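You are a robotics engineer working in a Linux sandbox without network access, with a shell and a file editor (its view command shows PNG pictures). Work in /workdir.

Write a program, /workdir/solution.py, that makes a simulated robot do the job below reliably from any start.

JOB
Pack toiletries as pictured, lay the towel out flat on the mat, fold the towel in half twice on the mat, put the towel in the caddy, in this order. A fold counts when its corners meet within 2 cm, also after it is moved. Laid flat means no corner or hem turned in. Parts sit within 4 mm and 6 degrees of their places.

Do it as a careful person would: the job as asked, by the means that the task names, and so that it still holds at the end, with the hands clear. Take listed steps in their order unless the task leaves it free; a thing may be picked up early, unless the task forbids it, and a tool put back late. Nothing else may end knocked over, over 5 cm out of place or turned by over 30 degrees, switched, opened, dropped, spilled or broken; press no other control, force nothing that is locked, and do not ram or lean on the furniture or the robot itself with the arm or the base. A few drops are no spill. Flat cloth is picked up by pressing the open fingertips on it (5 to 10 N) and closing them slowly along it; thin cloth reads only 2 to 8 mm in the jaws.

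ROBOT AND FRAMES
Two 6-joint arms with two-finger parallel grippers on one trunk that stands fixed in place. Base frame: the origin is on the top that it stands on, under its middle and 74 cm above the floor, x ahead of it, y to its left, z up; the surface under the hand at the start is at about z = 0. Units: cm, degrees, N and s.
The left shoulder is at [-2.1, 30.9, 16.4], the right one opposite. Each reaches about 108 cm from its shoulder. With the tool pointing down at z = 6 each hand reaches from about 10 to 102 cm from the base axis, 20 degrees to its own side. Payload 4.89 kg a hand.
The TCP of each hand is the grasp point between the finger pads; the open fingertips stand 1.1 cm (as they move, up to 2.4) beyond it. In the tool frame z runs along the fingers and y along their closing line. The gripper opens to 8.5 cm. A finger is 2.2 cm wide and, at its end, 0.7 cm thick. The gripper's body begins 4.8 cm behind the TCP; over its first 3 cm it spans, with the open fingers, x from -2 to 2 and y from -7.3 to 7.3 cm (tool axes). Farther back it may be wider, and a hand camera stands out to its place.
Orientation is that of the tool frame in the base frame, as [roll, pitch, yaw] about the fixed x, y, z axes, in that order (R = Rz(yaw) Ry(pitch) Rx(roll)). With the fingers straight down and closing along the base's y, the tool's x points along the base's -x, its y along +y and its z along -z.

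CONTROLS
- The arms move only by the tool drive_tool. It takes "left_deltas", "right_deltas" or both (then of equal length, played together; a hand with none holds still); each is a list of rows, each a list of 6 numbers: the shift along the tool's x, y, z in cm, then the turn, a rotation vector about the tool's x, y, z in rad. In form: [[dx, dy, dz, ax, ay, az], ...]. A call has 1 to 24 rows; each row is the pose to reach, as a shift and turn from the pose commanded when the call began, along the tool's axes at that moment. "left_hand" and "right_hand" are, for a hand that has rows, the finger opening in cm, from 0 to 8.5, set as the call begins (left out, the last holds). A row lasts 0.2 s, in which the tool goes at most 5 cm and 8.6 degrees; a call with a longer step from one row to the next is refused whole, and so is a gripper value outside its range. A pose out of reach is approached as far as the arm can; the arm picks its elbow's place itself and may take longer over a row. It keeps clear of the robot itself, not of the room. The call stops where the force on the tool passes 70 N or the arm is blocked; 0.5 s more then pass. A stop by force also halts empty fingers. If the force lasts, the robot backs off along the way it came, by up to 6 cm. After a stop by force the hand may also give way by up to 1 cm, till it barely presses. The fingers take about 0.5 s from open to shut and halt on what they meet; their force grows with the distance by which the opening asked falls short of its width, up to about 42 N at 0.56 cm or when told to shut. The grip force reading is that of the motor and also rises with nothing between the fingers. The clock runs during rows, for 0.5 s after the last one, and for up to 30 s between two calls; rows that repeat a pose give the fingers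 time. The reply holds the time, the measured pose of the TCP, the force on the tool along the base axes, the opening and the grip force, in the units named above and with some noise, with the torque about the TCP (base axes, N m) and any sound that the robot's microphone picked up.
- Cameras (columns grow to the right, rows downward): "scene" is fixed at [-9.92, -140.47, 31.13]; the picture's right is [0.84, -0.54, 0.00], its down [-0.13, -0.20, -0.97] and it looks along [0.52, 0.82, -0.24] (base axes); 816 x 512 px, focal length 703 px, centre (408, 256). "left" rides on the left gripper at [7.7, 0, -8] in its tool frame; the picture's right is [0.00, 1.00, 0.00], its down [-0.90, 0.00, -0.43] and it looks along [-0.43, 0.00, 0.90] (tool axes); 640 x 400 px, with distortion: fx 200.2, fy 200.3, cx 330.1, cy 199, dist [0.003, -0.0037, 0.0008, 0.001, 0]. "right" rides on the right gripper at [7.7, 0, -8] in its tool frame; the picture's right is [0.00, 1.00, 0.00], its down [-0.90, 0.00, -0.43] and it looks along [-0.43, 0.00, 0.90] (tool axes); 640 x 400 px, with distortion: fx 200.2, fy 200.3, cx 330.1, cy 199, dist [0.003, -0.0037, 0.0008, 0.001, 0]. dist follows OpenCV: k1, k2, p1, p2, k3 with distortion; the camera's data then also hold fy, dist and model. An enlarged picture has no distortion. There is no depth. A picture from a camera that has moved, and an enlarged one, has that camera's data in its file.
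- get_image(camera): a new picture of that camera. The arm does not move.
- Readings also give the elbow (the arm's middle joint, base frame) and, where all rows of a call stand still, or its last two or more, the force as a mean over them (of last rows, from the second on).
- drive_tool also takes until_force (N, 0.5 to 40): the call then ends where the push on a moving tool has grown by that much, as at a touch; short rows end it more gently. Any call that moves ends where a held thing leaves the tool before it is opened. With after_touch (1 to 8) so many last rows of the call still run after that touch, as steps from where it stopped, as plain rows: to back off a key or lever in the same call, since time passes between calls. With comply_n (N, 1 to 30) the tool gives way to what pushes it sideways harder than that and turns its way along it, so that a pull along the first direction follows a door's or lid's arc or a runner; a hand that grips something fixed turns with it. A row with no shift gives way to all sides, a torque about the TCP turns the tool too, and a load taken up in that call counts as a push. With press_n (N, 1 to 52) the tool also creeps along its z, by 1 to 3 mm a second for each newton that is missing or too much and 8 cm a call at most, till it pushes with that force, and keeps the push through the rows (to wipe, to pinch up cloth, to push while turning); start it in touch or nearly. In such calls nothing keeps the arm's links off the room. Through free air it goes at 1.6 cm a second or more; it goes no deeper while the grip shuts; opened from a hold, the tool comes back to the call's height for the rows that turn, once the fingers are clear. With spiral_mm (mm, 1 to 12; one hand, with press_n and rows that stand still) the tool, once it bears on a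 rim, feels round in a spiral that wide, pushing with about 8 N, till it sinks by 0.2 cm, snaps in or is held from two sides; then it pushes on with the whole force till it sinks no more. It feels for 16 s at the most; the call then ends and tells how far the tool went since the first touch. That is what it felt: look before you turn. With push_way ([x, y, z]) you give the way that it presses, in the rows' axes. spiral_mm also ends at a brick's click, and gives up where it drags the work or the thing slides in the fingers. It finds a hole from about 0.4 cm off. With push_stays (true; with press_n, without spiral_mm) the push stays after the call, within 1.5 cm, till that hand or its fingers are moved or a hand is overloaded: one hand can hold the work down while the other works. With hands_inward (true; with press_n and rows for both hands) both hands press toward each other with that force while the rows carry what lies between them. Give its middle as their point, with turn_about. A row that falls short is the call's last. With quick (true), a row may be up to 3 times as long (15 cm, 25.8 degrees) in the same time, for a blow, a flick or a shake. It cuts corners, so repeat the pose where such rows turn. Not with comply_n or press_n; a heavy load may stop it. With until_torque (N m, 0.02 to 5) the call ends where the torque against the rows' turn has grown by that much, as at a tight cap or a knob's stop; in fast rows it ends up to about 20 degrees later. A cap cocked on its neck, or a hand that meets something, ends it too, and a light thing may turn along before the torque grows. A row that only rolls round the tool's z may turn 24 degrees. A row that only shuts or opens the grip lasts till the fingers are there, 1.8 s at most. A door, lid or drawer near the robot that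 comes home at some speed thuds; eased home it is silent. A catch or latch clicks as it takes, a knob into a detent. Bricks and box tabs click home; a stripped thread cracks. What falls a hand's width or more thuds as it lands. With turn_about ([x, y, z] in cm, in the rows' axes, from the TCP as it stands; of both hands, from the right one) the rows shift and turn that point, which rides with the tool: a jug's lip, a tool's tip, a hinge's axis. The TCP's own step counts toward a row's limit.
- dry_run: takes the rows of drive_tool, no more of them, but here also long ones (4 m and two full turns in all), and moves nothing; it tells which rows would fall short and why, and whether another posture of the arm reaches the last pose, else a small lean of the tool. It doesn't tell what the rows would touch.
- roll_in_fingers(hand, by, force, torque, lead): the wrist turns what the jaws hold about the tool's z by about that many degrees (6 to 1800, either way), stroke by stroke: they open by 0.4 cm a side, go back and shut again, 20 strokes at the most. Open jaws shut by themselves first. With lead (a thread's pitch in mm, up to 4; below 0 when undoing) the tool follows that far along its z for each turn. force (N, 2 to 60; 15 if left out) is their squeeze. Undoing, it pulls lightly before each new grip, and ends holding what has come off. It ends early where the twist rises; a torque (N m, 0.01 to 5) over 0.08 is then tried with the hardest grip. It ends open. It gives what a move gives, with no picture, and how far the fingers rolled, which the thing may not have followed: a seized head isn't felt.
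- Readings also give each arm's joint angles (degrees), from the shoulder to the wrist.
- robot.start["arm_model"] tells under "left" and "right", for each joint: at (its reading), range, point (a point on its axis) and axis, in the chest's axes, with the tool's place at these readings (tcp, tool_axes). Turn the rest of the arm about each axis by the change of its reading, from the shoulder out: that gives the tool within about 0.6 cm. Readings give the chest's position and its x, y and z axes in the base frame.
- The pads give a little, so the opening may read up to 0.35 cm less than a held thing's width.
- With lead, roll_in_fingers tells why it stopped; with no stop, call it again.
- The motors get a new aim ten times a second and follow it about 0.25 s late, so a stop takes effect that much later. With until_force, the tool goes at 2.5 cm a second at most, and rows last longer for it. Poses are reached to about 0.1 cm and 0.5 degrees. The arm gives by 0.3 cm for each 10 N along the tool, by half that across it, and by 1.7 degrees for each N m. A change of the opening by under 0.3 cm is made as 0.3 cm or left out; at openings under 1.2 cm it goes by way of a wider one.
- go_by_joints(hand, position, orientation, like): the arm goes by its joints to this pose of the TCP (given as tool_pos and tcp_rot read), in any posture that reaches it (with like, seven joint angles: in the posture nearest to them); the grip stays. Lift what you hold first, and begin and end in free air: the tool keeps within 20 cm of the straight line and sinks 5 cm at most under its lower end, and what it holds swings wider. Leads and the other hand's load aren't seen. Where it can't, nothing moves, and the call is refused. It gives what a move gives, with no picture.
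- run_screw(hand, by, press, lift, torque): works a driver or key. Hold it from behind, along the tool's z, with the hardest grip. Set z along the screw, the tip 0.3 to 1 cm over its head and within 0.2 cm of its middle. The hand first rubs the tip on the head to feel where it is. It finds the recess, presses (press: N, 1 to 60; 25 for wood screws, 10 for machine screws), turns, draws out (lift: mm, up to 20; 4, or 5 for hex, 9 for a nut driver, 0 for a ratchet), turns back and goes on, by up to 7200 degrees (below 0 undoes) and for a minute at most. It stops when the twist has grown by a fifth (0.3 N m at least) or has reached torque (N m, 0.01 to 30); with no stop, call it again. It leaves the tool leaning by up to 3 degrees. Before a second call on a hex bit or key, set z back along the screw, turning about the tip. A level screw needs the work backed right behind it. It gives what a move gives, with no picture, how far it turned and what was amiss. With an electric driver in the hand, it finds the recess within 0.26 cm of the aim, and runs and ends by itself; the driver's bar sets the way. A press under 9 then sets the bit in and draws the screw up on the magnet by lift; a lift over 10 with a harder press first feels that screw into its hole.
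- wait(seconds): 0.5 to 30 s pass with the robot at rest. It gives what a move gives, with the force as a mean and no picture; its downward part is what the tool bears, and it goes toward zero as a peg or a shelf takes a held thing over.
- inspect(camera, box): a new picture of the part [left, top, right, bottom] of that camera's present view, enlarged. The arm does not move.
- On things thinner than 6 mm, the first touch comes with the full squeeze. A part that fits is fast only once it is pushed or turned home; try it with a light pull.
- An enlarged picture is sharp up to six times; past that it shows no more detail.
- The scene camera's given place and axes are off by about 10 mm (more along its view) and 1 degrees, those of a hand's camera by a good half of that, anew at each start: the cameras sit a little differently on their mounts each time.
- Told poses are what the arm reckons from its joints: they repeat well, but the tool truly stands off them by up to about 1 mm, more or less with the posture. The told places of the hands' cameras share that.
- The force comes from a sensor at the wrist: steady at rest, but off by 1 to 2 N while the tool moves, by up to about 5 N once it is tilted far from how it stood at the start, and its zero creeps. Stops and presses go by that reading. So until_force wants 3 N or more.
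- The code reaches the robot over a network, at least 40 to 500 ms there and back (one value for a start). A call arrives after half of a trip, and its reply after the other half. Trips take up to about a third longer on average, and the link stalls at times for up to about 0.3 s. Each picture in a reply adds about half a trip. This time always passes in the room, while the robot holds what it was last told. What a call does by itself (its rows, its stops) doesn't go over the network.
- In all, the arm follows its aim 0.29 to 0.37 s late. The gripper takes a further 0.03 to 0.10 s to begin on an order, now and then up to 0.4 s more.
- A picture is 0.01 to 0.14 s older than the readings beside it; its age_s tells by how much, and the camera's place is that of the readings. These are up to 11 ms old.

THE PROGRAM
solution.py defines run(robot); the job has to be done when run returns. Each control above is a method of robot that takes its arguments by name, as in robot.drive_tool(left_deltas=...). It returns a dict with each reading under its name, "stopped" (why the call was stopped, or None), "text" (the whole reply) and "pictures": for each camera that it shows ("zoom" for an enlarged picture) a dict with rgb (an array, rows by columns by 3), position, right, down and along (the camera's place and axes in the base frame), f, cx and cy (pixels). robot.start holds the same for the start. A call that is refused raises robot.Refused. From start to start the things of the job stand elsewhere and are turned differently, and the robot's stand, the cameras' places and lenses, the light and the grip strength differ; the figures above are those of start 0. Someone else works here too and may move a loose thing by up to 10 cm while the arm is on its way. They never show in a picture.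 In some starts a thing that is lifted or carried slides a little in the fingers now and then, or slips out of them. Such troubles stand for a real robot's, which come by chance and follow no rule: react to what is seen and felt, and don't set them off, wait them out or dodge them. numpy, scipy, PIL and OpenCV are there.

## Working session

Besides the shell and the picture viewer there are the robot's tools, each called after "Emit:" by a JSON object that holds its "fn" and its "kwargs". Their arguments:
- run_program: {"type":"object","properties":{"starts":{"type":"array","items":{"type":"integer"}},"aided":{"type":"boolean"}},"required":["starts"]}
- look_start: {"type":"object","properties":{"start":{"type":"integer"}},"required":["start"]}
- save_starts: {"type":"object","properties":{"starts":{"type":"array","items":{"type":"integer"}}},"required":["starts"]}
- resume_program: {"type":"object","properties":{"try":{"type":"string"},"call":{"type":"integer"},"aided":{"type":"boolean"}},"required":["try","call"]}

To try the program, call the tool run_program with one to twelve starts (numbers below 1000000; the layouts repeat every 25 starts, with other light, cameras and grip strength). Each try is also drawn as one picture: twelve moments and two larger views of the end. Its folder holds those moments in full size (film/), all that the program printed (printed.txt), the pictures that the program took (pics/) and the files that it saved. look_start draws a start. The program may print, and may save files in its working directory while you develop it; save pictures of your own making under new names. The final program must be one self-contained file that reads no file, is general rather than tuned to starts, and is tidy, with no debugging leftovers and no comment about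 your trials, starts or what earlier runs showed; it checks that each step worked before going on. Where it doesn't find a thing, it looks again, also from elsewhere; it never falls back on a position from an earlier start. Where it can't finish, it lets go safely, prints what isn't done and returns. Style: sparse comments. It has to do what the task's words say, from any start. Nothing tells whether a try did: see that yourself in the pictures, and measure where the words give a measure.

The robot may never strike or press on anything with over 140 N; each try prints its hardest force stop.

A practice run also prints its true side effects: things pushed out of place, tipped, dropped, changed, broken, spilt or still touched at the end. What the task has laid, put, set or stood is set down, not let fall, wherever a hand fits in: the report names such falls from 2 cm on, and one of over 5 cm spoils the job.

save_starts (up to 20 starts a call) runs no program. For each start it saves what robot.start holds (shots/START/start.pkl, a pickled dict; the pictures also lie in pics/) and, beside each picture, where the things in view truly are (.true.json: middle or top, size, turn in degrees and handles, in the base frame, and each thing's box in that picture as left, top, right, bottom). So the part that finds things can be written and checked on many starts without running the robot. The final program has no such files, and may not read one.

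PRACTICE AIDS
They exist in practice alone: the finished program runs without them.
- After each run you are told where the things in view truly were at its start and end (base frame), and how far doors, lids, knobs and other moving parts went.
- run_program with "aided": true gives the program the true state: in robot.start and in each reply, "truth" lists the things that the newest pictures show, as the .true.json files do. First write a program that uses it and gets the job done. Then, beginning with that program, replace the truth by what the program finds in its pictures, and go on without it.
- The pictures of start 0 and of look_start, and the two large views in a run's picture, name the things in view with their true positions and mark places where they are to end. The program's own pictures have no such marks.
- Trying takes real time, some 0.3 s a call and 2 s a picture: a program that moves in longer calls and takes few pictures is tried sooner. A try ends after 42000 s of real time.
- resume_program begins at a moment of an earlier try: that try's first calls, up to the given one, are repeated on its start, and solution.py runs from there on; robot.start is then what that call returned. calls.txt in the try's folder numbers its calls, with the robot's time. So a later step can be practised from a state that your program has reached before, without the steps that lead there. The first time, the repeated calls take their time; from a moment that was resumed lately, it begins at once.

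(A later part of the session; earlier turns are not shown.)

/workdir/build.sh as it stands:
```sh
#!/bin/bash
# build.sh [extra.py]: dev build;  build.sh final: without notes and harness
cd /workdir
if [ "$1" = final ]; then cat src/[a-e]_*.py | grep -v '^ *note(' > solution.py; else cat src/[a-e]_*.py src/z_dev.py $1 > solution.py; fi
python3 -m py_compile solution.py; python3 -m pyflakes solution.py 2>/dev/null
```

```bash
cd /workdir && ls runs | tail -30 && ls runs/143_start710 && ls runs/143_start710/pics | tail -12 && cat tmp/rel.py && cat src/z_dev.py
```

```text
141_start319
141_start322
141_start323
141_start324
141_start405
141_start410
142_start700
142_start701
142_start702
142_start703
142_start704
142_start705
142_start706
142_start708
142_start719
142_start723
142_start724
142_start741
143_start707
143_start709
143_start710
143_start711
143_start712
143_start713
143_start729
143_start730
143_start733
143_start748
143_start749
143_start766
calls.txt
film
film.png
pics
printed.txt
solution.py
237_zoom.json
237_zoom.png
248_zoom.json
248_zoom.png
257_zoom.json
257_zoom.png
265_zoom.json
265_zoom.png
267_zoom.json
267_zoom.png
269_zoom.json
269_zoom.png
import sys,glob,re,ast,numpy as np
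np.set_printoptions(precision=1,suppress=True,sign=' ',floatmode='fixed')
for r in sys.argv[1:]:
  for d in sorted(glob.glob(f'runs/{r}_*')):
    L=open(d+'/log.txt').read().split('\n')
    e=[i for i,l in enumerate(L) if 'STAGE twice' in l]
    if not e: continue
    e=e[0]; g=[i for i,l in enumerate(L[:e]) if re.match(r'\d+ let_go',l)]
    if not g: continue
    g=g[-1]
    def C(i):
        for l in L[i::-1]:
            if l.startswith('      = towel'): return np.array(ast.literal_eval(l[l.index('[['):l.index(']]')+2])), float(l[l.index(']]')+2:].split()[0])
    P=lambda l: np.array(ast.literal_eval(re.search(r'p=(\[.*?\])',l).group(1)))
    hand=P([l for l in L[:g] if re.match(r'\d+ bring_over',l)][-1])
    k=[i for i in range(g,e) if re.match(r'\d+ rake',L[i])]
    if C(g) is None: continue
    held,_=C(g-1); rel,top=C(k[0]); end,t2=C(e); s=P(L[k[0]])
    print(d[5:].replace('start',''),'hand %.1f start %.1f'%(hand[1]-rel[1,1],s[1]-rel[1,1]),'held',(held[0]-hand)[1].round(1),'rel c0',rel[0]-rel[1]*(1,1,0),'c3',rel[3]-rel[1]*(1,1,0),'drag %.1f'%(end[1,1]-rel[1,1]),'end',(end[0]-end[1])[:2],(end[3]-end[2])[:2],t2)


# ================================================================ dev harness
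import pickle, sys, traceback
np.set_printoptions(precision=2, suppress=True, linewidth=250)
_log = open('log.txt', 'w')
def _fmt(a):
    if isinstance(a, np.ndarray) and a.shape == (4, 4): return f'{np.r_[spot(a), heading(a)]}'
    if isinstance(a, (float, np.floating)): return f'{a:.2f}'
    return str(a).replace('\n', '')
def note(*a): print('  #', *map(_fmt, a), file=_log, flush=True)
def where(): return [f'{f.name}:{f.line[:50]}' for f in traceback.extract_tb(sys.exc_info()[2]) if f.name != 'expect'][-1]
_WATCH = ('caddy', 'soap dish', 'pink soap', 'soap dish lid', 'travel shampoo', 'shampoo cap', 'towel', 'white toiletry tray', 'caddy leaflet', 'mosquito trap', 'emergency lantern', 'charging chart')
class _Spy:
    def __init__(s, robot): s._r = robot; s.start = robot.start; s.Refused = robot.Refused; s.n = 0; s.T = {}; s.truth = robot.start.get('truth'); s.all = {}
    def __getattr__(s, name):
        f = getattr(s._r, name)
        def call(**kw):
            rep = f(**kw); s.n += 1; s.last = rep
            who = [fr.name for fr in traceback.extract_stack()[:-1] if fr.name not in ('drive', 'move', 'stay', 'travel', '_look', 'look', '<listcomp>', '<dictcomp>')][-1]
            if name == 'drive_tool':
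                for h in ('left', 'right'):
                    if h + '_deltas' in kw:
                        o = {k: round(v, 1) for k, v in kw.items() if isinstance(v, (int, float))}
                        snd = [l for l in rep['text'].split('\n') if not l.startswith(('left_', 'right_', 'time_s', 'chest', 'stopped in', 'left joints', 'right joints', 'truth', 'head pan', 'stops so far'))]
                        print(f"{s.n} {who} {h[0]} t={rep['time_s']} p={rep[h+'_tool_pos']} r={rep[h+'_tcp_rot']} F={rep[h+'_contact_force']} o={rep[h+'_opening']} g={rep[h+'_grip_force']} {o or ''} {'STOP ' + rep['stopped'].replace('the force on the tool changed by as much as was asked; the', 'touch' + ' ' * 200)[11:150].strip() if rep['stopped'] else ''} {snd or ''}", file=_log, flush=True)
            if rep.get('truth'):
                s.truth = rep['truth']
                for t in s.truth:
                    if t['name'] in _WATCH and 'centre' in t:
                        s.all[t['name']] = t
                        v = np.r_[t['centre'], t['yaw'] / 10, t['tilt'] / 10] if 'yaw' in t else np.r_[np.ravel(t['own_corners']), t['top_z']] / 3
                        if t['name'] not in s.T or abs(v - s.T[t['name']]).max() > .05:
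                            s.T[t['name']] = v
                            print('      =', t['name'], *((t['centre'], t['yaw'], t['tilt']) if 'yaw' in t else (t['own_corners'], t['top_z'], t['lies_open'])), file=_log, flush=True)
            s.who = who
            return rep
        return call
_plain_look = Arm.look
def _look(self, *a, **k):
    v = _plain_look(self, *a, **k); s = self.rig.robot
    name = f'w{s.n:03d}_{s.who}_{self.name[0]}'
    print(name, file=_log, flush=True)
    pickle.dump(dict(pic=s.last['pictures']['zoom'], truth=list(s.all.values()), mount=self.mount, st={k: x for k, x in self.rig.readings.items() if k not in ('pictures', 'truth')}), open(name + '.pkl', 'wb'))
    return v
Arm.look = _look
_plain_run = run
def run(robot):
    global SPY
    SPY = _Spy(robot)
    try: (globals().get('dev_run') or _plain_run)(SPY)
    except Exception:
        print(traceback.format_exc(), file=_log, flush=True); raise
def REL(tag, F):
    if 'towel' not in SPY.all: return ''
    c = np.array(SPY.all['towel']['own_corners']); e = apply(inv(F), c)
    print('  # REL', tag, ''.join('(%.1f %.1f)' % tuple(v) for v in (e - e[1])[[0, 2, 3], :2]), '=%.1f' % max(norm((a - b)[:2]) for a in c for b in c), 'c1', e[1].round(1), 'z0', c[0, 2], 'top', SPY.all['towel']['top_z'], file=_log, flush=True); return ''
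_fails = [0]
def FAIL(): _fails[0] -= 1; return _fails[0] >= 0
def CAPFIT(packer, held):
    v = View(packer.arm, SPY.last['pictures']['zoom']); pose = packer.arm.pose @ held
    f = fit([v.sighting(CAP, pose)], pose, ON_LEVEL)
    return np.r_[spot(pose), spot(f) - spot(pose)]
```

```bash
cd /workdir && cat tmp/pl.py && cat s2.py && cat v.sh && ./build.sh; grep -c note solution.py
```

```text
exec(open('/workdir/tmp/off.py').read())
import json
def loadpng(path, arm, opening=7.5):
    j=json.load(open(path.replace('.png','.json'))); j['rgb']=cv2.imread(path)[...,::-1]
    cam=frame(*j['position']); cam[:3,:3]=np.transpose([j['right'],j['down'],j['along']])
    m=np.eye(4); m[:3,3]=7.7,0,-8; m[:3,:3]=np.transpose([[0,1,0],[-.9018,0,-.4321],[-.4321,0,.9018]])
    t=cam@inv(m)
    arm.rig.readings={f'{arm.name}_tool_pos':spot(t),f'{arm.name}_tcp_rot':Rotation.from_matrix(t[:3,:3]).as_euler('xyz',degrees=True),f'{arm.name}_opening':opening}
    return View(arm,j)
def calib(d, arm):
    fs=sorted(glob.glob(d+'/pics/*_zoom.png')); arm.cast=None; arm.mount=np.eye(4)
    v=[loadpng(f,arm,8.5) for f in fs[:4]]
    for g,s in v[0].candidates(CADDY):
        g=fit([s],g,ON_LEVEL)
        if s.agreement(g)>.7: break
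    for w in v[1:]: g=fit([w.sighting(CADDY,g)],g,ON_LEVEL)
    found,gap=calibrate(arm,v[1:],{CADDY:g}); return nearest_turn(found[CADDY],0),fs
# s2.py RUN: offsets (c0)(c2)(c3) from c1 in the towel's own axes (x toward fold-1 crease, y toward fold-2 crease)
import sys,glob,re,ast,numpy as np
f=lambda v:'(%.1f %.1f)'%tuple(v[:2])
def rot(e,a): a=np.radians(a); return e[:,:2]@np.array([[np.cos(a),-np.sin(a)],[np.sin(a),np.cos(a)]])
for d in sorted(glob.glob('runs/%s_*'%sys.argv[1]),key=lambda s:int(s.split('start')[1].split('_')[0])):
    out=[d.split('start')[1]+':']; prev=None; c=None; cad=None
    for l in open(d+'/log.txt'):
        m=re.match(r'(\d+) ',l)
        if m: n=m.group(1)
        if l.startswith('      = towel'): c=np.array(ast.literal_eval(l[l.index('[['):l.index(']]')+2])); top=l[l.index(']]')+2:].split()[0]
        if l.startswith('      = caddy ['): cad=ast.literal_eval(l[l.index('['):l.index(']')+1])
        s=None
        if c is not None:
            if '# STAGE once' in l: s=f'once {f(c[3]-c[0])}{f(c[2]-c[1])}'
            m=re.search('# STAGE (twice|stowed)',l)
            if m:
                e=rot(c-c[1],dict(twice=0,stowed=-90)[m.group(1)])
                s=('twice' if 'twice' in l else 'END')+f' {f(e[0])}{f(e[2])}{f(e[3])} ={max(np.linalg.norm((a-b)[:2]) for a in c for b in c):.1f} t{top}'
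                if 'stowed' in l: s+=' c1'+f(c[1]-cad)
        elif re.search('STAGE (once|twice|stowed)',l): s=l.split()[2]
        if '# STAGE flat' in l: out.append('f')
        if s and s!=prev: out.append(f'@{n} '+s); prev=s
        elif s: out.append('.')
        if re.search(r'^\d+ pinch',l) and "'press_n'" in l: out.append('p'+re.search(r' o=(\S+)',l).group(1))
        if 'STAGE scooped' in l: out.append('s'+l.split()[3])
        if 'SETBACK' in l: out.append(f'SB@{n}:'+l.split()[2].split(':')[0])
        if 'UNFINISHED' in l or 'Error' in l: out.append(l.strip()[:70])
        if 'STOP' in l and 'touch' not in l: out.append(f'STOP@{n}')
        if 'out of reach' in l: out.append(f'REACH@{n}')
        if '# TAG' in l: out.append(l.split('TAG')[1].strip())
    print(*out)
#!/bin/bash
# v.sh RUN_startN PATTERN LINES : log from first match
f=runs/$1/log.txt; n=$(grep -n "$2" $f | head -1 | cut -d: -f1)
sed -n "$n,\$p" $f | grep -v "look_down_on r\| rise r\|# hollow" | sed 's/, /,/g; s/  */ /g; s/until_force/uf/; s/right_hand/h/; s/ F=[^ ]*//; s/ t=[^ ]*//; s/(right hand)//; s/_look_down_on_r//' | cut -c1-${4:-140} | head -$3
36
```

Emit:
{"fn": "run_program", "kwargs": {"starts": [710,712,766,708,729,707,705,741], "aided": true}}

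```text
start 710: the program ran to its end; ended at 455 s after 216 calls; force stops 0; side effects: none; picture: runs/144_start710/film.png
truly, at the start (base frame, cm): caddy middle [33.9, -93.4, 1.6], turned -89.0 degrees; soap dish middle [32.1, -69.2, 1.3], turned -90.0 degrees; pink soap middle [40.6, -69.3, 1.6], turned -85.0 degrees; travel shampoo middle [46.6, -77.4, 5.1], turned 0.0 degrees; soap dish lid middle [48.9, -69.3, 1.5], turned -90.0 degrees; shampoo cap middle [35.6, -77.4, 1.3], turned 90.0 degrees; towel middle [31.8, -20.9, 0.4], its own corners [[19.0, 2.7, 0.6], [16.7, -41.3, 0.4], [44.2, -43.8, 0.4], [46.3, -0.2, 0.3]], 100% lying open; mat top [38.5, -33.0, 0.2], turned -90.0 degrees; caddy top [29.2, -93.5, 0.4], turned -89.0 degrees; mosquito trap middle [47.0, 4.5, 6.8], turned -90.0 degrees; emergency lantern middle [47.3, 16.4, 7.5], turned -90.0 degrees; green lead middle [32.0, 13.8, 0.2]; white toiletry tray middle [40.6, -71.8, 0.6], turned -90.0 degrees; wifi router middle [48.1, 27.8, 7.3], turned -90.0 degrees; yellow lead middle [22.5, 10.3, 0.2]; green small plug middle [34.2, 28.5, 0.5], turned 0.0 degrees
truly, at the end (base frame, cm): caddy middle [34.0, -93.6, 1.6], turned -90.0 degrees; soap dish middle [46.7, -89.6, 1.3], turned -90.0 degrees; travel shampoo middle [46.8, -99.2, 5.1], turned -90.0 degrees; soap dish lid middle [46.7, -89.6, 2.6], turned -90.0 degrees; shampoo cap middle [46.8, -99.2, 9.5], turned 90.0 degrees; towel middle [29.7, -94.4, 1.6], its own corners [[20.4, -87.6, 2.4], [20.3, -87.5, 0.7], [19.0, -87.6, 1.2], [19.7, -87.7, 1.8]], 27% lying open; mat top [38.5, -33.0, 0.2], turned -90.0 degrees; caddy top [29.3, -93.6, 0.4], turned -90.0 degrees; charging chart middle [63.9,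 39.0, 18.7], turned -90.0 degrees; battery pack middle [47.1, 61.2, 6.9], turned -90.0 degrees; caddy leaflet middle [64.6, -82.0, 13.3], turned -90.0 degrees; wifi router middle [48.1, 27.8, 7.3], turned -90.0 degrees; green small plug middle [34.2, 28.5, 0.5], turned 0.0 degrees; green wide plug middle [29.8, 28.7, 0.5], turned 0.0 degrees; yellow small plug middle [24.7, 24.2, 0.6], turned 0.0 degrees; emergency lantern middle [47.3, 16.4, 7.5], turned -90.0 degrees

start 712: the program ran to its end; ended at 431 s after 209 calls; force stops 0; side effects: none; picture: runs/144_start712/film.png
truly, at the start (base frame, cm): caddy middle [36.4, -41.8, 1.6], turned -88.0 degrees; soap dish middle [30.2, -18.6, 1.3], turned -90.0 degrees; pink soap middle [38.7, -18.6, 1.6], turned -85.0 degrees; travel shampoo middle [44.7, -26.7, 5.1], turned 0.0 degrees; soap dish lid middle [47.0, -18.6, 1.5], turned -90.0 degrees; shampoo cap middle [33.7, -26.7, 1.3], turned 90.0 degrees; towel middle [33.6, 30.9, 0.4], its own corners [[20.7, 54.5, 0.3], [18.6, 10.4, 0.4], [46.0, 8.0, 0.4], [47.7, 51.7, 0.2]], 100% lying open; mat top [38.5, 17.0, 0.2], turned -90.0 degrees; caddy top [31.7, -42.0, 0.4], turned -88.0 degrees; caddy leaflet middle [64.6, -32.0, 13.3], turned -90.0 degrees; white toiletry tray middle [38.7, -21.1, 0.6], turned -90.0 degrees
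truly, at the end (base frame, cm): caddy middle [36.6, -41.8, 1.6], turned -88.0 degrees; soap dish middle [49.1, -37.5, 1.3], turned -88.0 degrees; pink soap middle [49.0, -37.5, 2.0], turned -88.0 degrees; travel shampoo middle [49.5, -47.1, 5.1], turned -88.0 degrees; soap dish lid middle [49.1, -37.5, 2.6], turned -88.0 degrees; shampoo cap middle [49.5, -47.1, 9.5], turned 92.0 degrees; towel middle [31.8, -43.1, 1.6], its own corners [[22.2, -36.3, 2.4], [22.2, -36.6, 0.7], [21.0, -36.7, 1.3], [21.4, -36.6, 1.8]], 28% lying open; mat top [38.5, 17.0, 0.2], turned -90.0 degrees; caddy top [31.9, -42.0, 0.4], turned -88.0 degrees; emergency lantern middle [47.3, 66.4, 7.5], turned -90.0 degrees; mosquito trap middle [46.2, 55.4, 6.8], turned -93.0 degrees; caddy leaflet middle [64.6, -32.0, 13.3], turned -90.0 degrees; green lead middle [32.0, 63.8, 0.2]; charging chart middle [63.9, 89.0, 18.7], turned -90.0 degrees; white toiletry tray middle [38.7, -21.1, 0.6], turned -90.0 degrees

start 766: the program ran to its end; ended at 433 s after 212 calls; force stops 0; side effects: none; picture: runs/144_start766/film.png
truly, at the start (base frame, cm): caddy middle [36.0, -41.6, 1.6], turned -90.0 degrees; soap dish middle [31.5, -18.5, 1.3], turned -90.0 degrees; pink soap middle [40.0, -18.5, 1.6], turned -85.0 degrees; travel shampoo middle [46.0, -26.6, 5.1], turned 0.0 degrees; soap dish lid middle [48.3, -18.5, 1.5], turned -90.0 degrees; shampoo cap middle [35.0, -26.6, 1.3], turned 90.0 degrees; towel middle [38.4, 29.2, 0.4], its own corners [[26.7, 53.2, 0.3], [22.6, 9.3, 0.4], [50.0, 5.8, 0.4], [53.2, 49.7, 0.9]], 100% lying open; mat top [38.5, 17.0, 0.2], turned -90.0 degrees; caddy top [31.3, -41.6, 0.4], turned -90.0 degrees; caddy leaflet middle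 [64.6, -32.0, 13.3], turned -90.0 degrees; white toiletry tray middle [40.0, -21.0, 0.6], turned -90.0 degrees
truly, at the end (base frame, cm): caddy middle [36.1, -41.7, 1.6], turned -90.0 degrees; soap dish middle [48.9, -37.8, 1.3], turned -90.0 degrees; pink soap middle [48.8, -37.9, 2.0], turned -90.0 degrees; travel shampoo middle [48.8, -47.5, 5.1], turned -90.0 degrees; soap dish lid middle [48.9, -37.8, 2.6], turned -90.0 degrees; shampoo cap middle [48.8, -47.5, 9.5], turned 90.0 degrees; towel middle [31.6, -41.9, 1.6], its own corners [[22.1, -35.1, 2.6], [22.1, -35.0, 0.7], [20.8, -35.0, 1.4], [21.4, -35.0, 2.0]], 28% lying open; mat top [38.5, 17.0, 0.2], turned -90.0 degrees; caddy top [31.4, -41.6, 0.4], turned -90.0 degrees; emergency lantern middle [47.3, 66.4, 7.5], turned -90.0 degrees; mosquito trap middle [47.0, 54.5, 6.8], turned -90.0 degrees; wifi router middle [48.1, 77.8, 7.3], turned -90.0 degrees; caddy leaflet middle [64.6, -32.0, 13.3], turned -90.0 degrees; green lead middle [32.0, 63.8, 0.2]; green small plug middle [34.2, 78.5, 0.5], turned 0.0 degrees; charging chart middle [63.8, 89.0, 18.7], turned -90.0 degrees

start 708: the program ran to its end; ended at 526 s after 239 calls; force stops 0; side effects: none; picture: runs/144_start708/film.png
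truly, at the start (base frame, cm): caddy middle [31.1, -61.9, 1.6], turned -94.0 degrees; soap dish middle [31.5, -38.5, 1.3], turned -90.0 degrees; pink soap middle [40.0, -38.5, 1.6], turned -85.0 degrees; travel shampoo middle [46.0, -46.6, 5.1], turned 0.0 degrees; soap dish lid middle [48.3, -38.5, 1.5], turned -90.0 degrees; shampoo cap middle [35.0, -46.6, 1.3], turned 90.0 degrees; towel middle [37.8, 10.8, 0.5], its own corners [[23.0, 33.2, 1.0], [25.0, -10.7, 0.4], [52.3, -10.6, 0.4], [48.9, 29.9, 1.5]], 99% lying open; mat top [38.5, -3.0, 0.2], turned -90.0 degrees; caddy top [26.4, -61.5, 0.4], turned -94.0 degrees; white toiletry tray middle [40.0, -41.0, 0.6], turned -90.0 degrees
truly, at the end (base frame, cm): caddy middle [31.2, -61.9, 1.6], turned -94.0 degrees; soap dish middle [44.2, -59.1, 1.3], turned -94.0 degrees; pink soap middle [44.2, -59.1, 2.0], turned -95.0 degrees; travel shampoo middle [43.4, -68.6, 5.1], turned -94.0 degrees; soap dish lid middle [44.2, -59.1, 2.6], turned -94.0 degrees; shampoo cap middle [43.4, -68.6, 9.5], turned 88.0 degrees; towel middle [26.9, -62.3, 1.6], its own corners [[18.1, -54.4, 2.5], [18.4, -54.3, 0.7], [17.9, -54.1, 1.3], [17.1, -54.7, 2.0]], 27% lying open; mat top [38.5, -3.0, 0.2], turned -90.0 degrees; caddy top [26.5, -61.6, 0.4], turned -94.0 degrees; emergency lantern middle [47.3, 46.4, 7.5], turned -90.0 degrees; mosquito trap middle [47.0, 34.5, 6.8], turned -90.0 degrees; green lead middle [32.0, 43.8, 0.2]; caddy leaflet middle [64.6, -52.0, 13.3], turned -90.0 degrees; charging chart middle [63.8, 69.0, 18.7], turned -90.0 degrees; white toiletry tray middle [40.0, -41.0, 0.6], turned -90.0 degrees

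start 729: the program ran to its end; ended at 445 s after 216 calls; force stops 0; side effects: none; picture: runs/144_start729/film.png
truly, at the start (base frame, cm): caddy middle [35.3, -51.2, 1.6], turned -92.0 degrees; soap dish middle [31.5, -28.5, 1.3], turned -90.0 degrees; pink soap middle [40.0, -28.5, 1.6], turned -85.0 degrees; travel shampoo middle [46.0, -36.6, 5.1], turned 0.0 degrees; soap dish lid middle [48.3, -28.5, 1.5], turned -90.0 degrees; shampoo cap middle [35.0, -36.6, 1.3], turned 90.0 degrees; towel middle [33.2, 20.2, 0.4], its own corners [[20.4, 43.8, 0.5], [18.2, -0.3, 0.4], [45.7, -2.5, 0.4], [47.0, 40.6, 0.1]], 100% lying open; mat top [38.5, 7.0, 0.2], turned -90.0 degrees; caddy top [30.6, -51.0, 0.4], turned -92.0 degrees; caddy leaflet middle [64.6, -42.0, 13.3], turned -90.0 degrees; white toiletry tray middle [40.0, -31.0, 0.6], turned -90.0 degrees
truly, at the end (base frame, cm): caddy middle [35.3, -51.2, 1.6], turned -92.0 degrees; soap dish middle [48.2, -47.9, 1.3], turned -92.0 degrees; pink soap middle [48.2, -47.8, 2.0], turned -92.0 degrees; travel shampoo middle [47.8, -57.4, 5.1], turned -92.0 degrees; soap dish lid middle [48.2, -47.9, 2.6], turned -92.0 degrees; shampoo cap middle [47.8, -57.4, 9.5], turned 88.0 degrees; towel middle [30.6, -52.2, 1.6], its own corners [[22.1, -44.6, 2.4], [22.3, -44.2, 0.7], [21.0, -44.1, 1.2], [21.0, -44.4, 1.8]], 28% lying open; mat top [38.5, 7.0, 0.2], turned -90.0 degrees; caddy top [30.6, -51.1, 0.4], turned -92.0 degrees; emergency lantern middle [47.3, 56.4, 7.5], turned -90.0 degrees; wifi router middle [48.1, 67.8, 7.3], turned -90.0 degrees; mosquito trap middle [46.8, 44.5, 6.8], turned -91.0 degrees; caddy leaflet middle [64.6, -42.0, 13.3], turned -90.0 degrees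; green lead middle [32.0, 53.8, 0.2]; yellow lead middle [22.5, 50.3, 0.2]; charging chart middle [63.8, 79.0, 18.7], turned -90.0 degrees

start 707: the program ran to its end; ended at 305 s after 160 calls; force stops 0; side effects: none; picture: runs/144_start707/film.png
truly, at the start (base frame, cm): caddy middle [36.3, -43.6, 1.6], turned -89.0 degrees; soap dish middle [28.3, -19.3, 1.3], turned -95.0 degrees; pink soap middle [36.8, -20.0, 1.6], turned -90.0 degrees; travel shampoo middle [42.1, -28.5, 5.1], turned -5.0 degrees; soap dish lid middle [45.0, -20.6, 1.5], turned -95.0 degrees; shampoo cap middle [31.1, -27.6, 1.3], turned 85.0 degrees; towel middle [36.8, 28.9, 0.4], its own corners [[23.5, 52.1, 1.0], [22.3, 8.1, 0.4], [49.8, 6.3, 0.4], [50.6, 49.8, 0.5]], 100% lying open; mat top [38.5, 17.0, 0.2], turned -90.0 degrees; caddy top [31.6, -43.6, 0.4], turned -89.0 degrees; caddy leaflet middle [64.6, -32.0, 13.3], turned -90.0 degrees; white toiletry tray middle [36.6, -22.5, 0.6], turned -95.0 degrees; light switch rocker middle [73.5, -65.0, 45.3], turned to 7.0 degrees (shut -7.0, open 7.0)
truly, at the end (base frame, cm): caddy middle [36.3, -43.6, 1.6], turned -89.0 degrees; soap dish middle [49.0, -39.6, 1.3], turned -89.0 degrees; pink soap middle [49.0, -39.6, 2.0], turned -89.0 degrees; travel shampoo middle [49.1, -49.1, 5.1], turned -89.0 degrees; soap dish lid middle [49.0, -39.6, 2.6], turned -89.0 degrees; shampoo cap middle [31.1, -27.6, 1.3], turned 85.0 degrees; towel middle [36.8, 28.9, 0.4], its own corners [[23.5, 52.1, 1.0], [22.3, 8.1, 0.4], [49.8, 6.3, 0.4], [50.6, 49.8, 0.5]], 100% lying open; mat top [38.5, 17.0, 0.2], turned -90.0 degrees; caddy top [31.6, -43.6, 0.4], turned -89.0 degrees; caddy leaflet middle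 [64.6, -32.0, 13.3], turned -90.0 degrees; light switch rocker middle [73.5, -65.0, 45.3], turned to 7.0 degrees (shut -7.0, open 7.0); mosquito trap middle [47.0, 54.5, 6.8], turned -90.0 degrees; emergency lantern middle [47.3, 66.4, 7.5], turned -90.0 degrees; white toiletry tray middle [36.6, -22.5, 0.6], turned -95.0 degrees; green lead middle [32.0, 63.8, 0.2]; wifi router middle [48.1, 77.8, 7.3], turned -90.0 degrees
truly, parts that move: light switch rocker turns from -7 (shut) to 7 (open) degrees: 7 at the start, 7 to 7 on the way, 7 at the end
Not done: packing the toiletries; laying out, folding and stowing the towel (the right arm was stopped on its way).

start 705: the program ran to its end; ended at 452 s after 214 calls; force stops 0; side effects: none; picture: runs/144_start705/film.png
truly, at the start (base frame, cm): caddy middle [36.5, -41.8, 1.6], turned -90.0 degrees; soap dish middle [31.5, -18.5, 1.3], turned -90.0 degrees; pink soap middle [40.0, -18.5, 1.6], turned -85.0 degrees; travel shampoo middle [46.0, -26.6, 5.1], turned 0.0 degrees; soap dish lid middle [48.3, -18.5, 1.5], turned -90.0 degrees; shampoo cap middle [35.0, -26.6, 1.3], turned 90.0 degrees; towel middle [32.9, 29.8, 0.4], its own corners [[20.5, 53.7, 0.5], [17.4, 9.7, 0.5], [44.8, 6.7, 0.4], [47.3, 49.9, 0.4]], 100% lying open; mat top [38.5, 17.0, 0.2], turned -90.0 degrees; caddy top [31.8, -41.8, 0.4], turned -90.0 degrees; caddy leaflet middle [64.7, -31.9, 13.3], turned -90.0 degrees; white toiletry tray middle [40.0, -21.0, 0.6], turned -90.0 degrees; mosquito trap middle [47.0, 54.5, 6.8], turned -90.0 degrees
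truly, at the end (base frame, cm): caddy middle [36.6, -41.9, 1.6], turned -90.0 degrees; soap dish middle [49.3, -38.1, 1.3], turned -90.0 degrees; pink soap middle [49.3, -38.1, 2.0], turned -90.0 degrees; travel shampoo middle [49.3, -47.7, 5.1], turned -90.0 degrees; soap dish lid middle [49.3, -38.1, 2.6], turned -90.0 degrees; shampoo cap middle [49.3, -47.7, 9.5], turned 90.0 degrees; towel middle [32.7, -42.6, 1.7], its own corners [[23.6, -35.8, 2.5], [23.6, -35.5, 0.7], [22.4, -35.4, 1.3], [22.5, -35.6, 1.8]], 28% lying open; mat top [38.5, 17.0, 0.2], turned -90.0 degrees; caddy top [31.9, -41.9, 0.4], turned -90.0 degrees; emergency lantern middle [47.3, 66.4, 7.5], turned -90.0 degrees; mosquito trap middle [47.0, 54.5, 6.8], turned -90.0 degrees; caddy leaflet middle [64.7, -31.9, 13.3], turned -90.0 degrees; green lead middle [32.0, 63.8, 0.2]; yellow lead middle [22.5, 60.3, 0.2]; charging chart middle [63.8, 89.0, 18.7], turned -90.0 degrees; white toiletry tray middle [40.0, -21.0, 0.6], turned -90.0 degrees

start 741: the program ran to its end; ended at 470 s after 212 calls; force stops 0; side effects: none; picture: runs/144_start741/film.png
truly, at the start (base frame, cm): caddy middle [36.0, -41.6, 1.6], turned -90.0 degrees; soap dish middle [31.5, -18.5, 1.3], turned -90.0 degrees; pink soap middle [40.0, -18.5, 1.6], turned -85.0 degrees; travel shampoo middle [46.0, -26.6, 5.1], turned 0.0 degrees; soap dish lid middle [48.3, -18.5, 1.5], turned -90.0 degrees; shampoo cap middle [35.0, -26.6, 1.3], turned 90.0 degrees; towel middle [38.4, 29.2, 0.4], its own corners [[26.7, 53.2, 0.3], [22.6, 9.3, 0.4], [50.0, 5.8, 0.4], [53.2, 49.7, 0.9]], 100% lying open; mat top [38.5, 17.0, 0.2], turned -90.0 degrees; caddy top [31.3, -41.6, 0.4],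 turned -90.0 degrees; caddy leaflet middle [64.6, -32.0, 13.3], turned -90.0 degrees; white toiletry tray middle [40.0, -21.0, 0.6], turned -90.0 degrees; mosquito trap middle [47.0, 54.5, 6.8], turned -90.0 degrees
truly, at the end (base frame, cm): caddy middle [36.1, -41.7, 1.6], turned -90.0 degrees; soap dish middle [48.9, -37.9, 1.3], turned -90.0 degrees; pink soap middle [48.8, -38.0, 2.0], turned -91.0 degrees; travel shampoo middle [48.8, -47.5, 5.1], turned -90.0 degrees; soap dish lid middle [48.9, -37.9, 2.6], turned -90.0 degrees; shampoo cap middle [48.8, -47.5, 9.5], turned 89.0 degrees; towel middle [31.2, -42.4, 1.6], its own corners [[21.4, -35.5, 2.4], [21.6, -35.8, 0.7], [21.1, -35.7, 1.3], [20.4, -36.3, 1.5]], 27% lying open; mat top [38.5, 17.0, 0.2], turned -90.0 degrees; caddy top [31.4, -41.7, 0.4], turned -90.0 degrees; emergency lantern middle [47.3, 66.4, 7.5], turned -90.0 degrees; mosquito trap middle [47.0, 54.5, 6.8], turned -90.0 degrees; caddy leaflet middle [64.6, -32.0, 13.3], turned -90.0 degrees; green lead middle [32.0, 63.8, 0.2]; charging chart middle [63.8, 89.0, 18.7], turned -90.0 degrees; white toiletry tray middle [40.0, -21.0, 0.6], turned -90.0 degrees
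```

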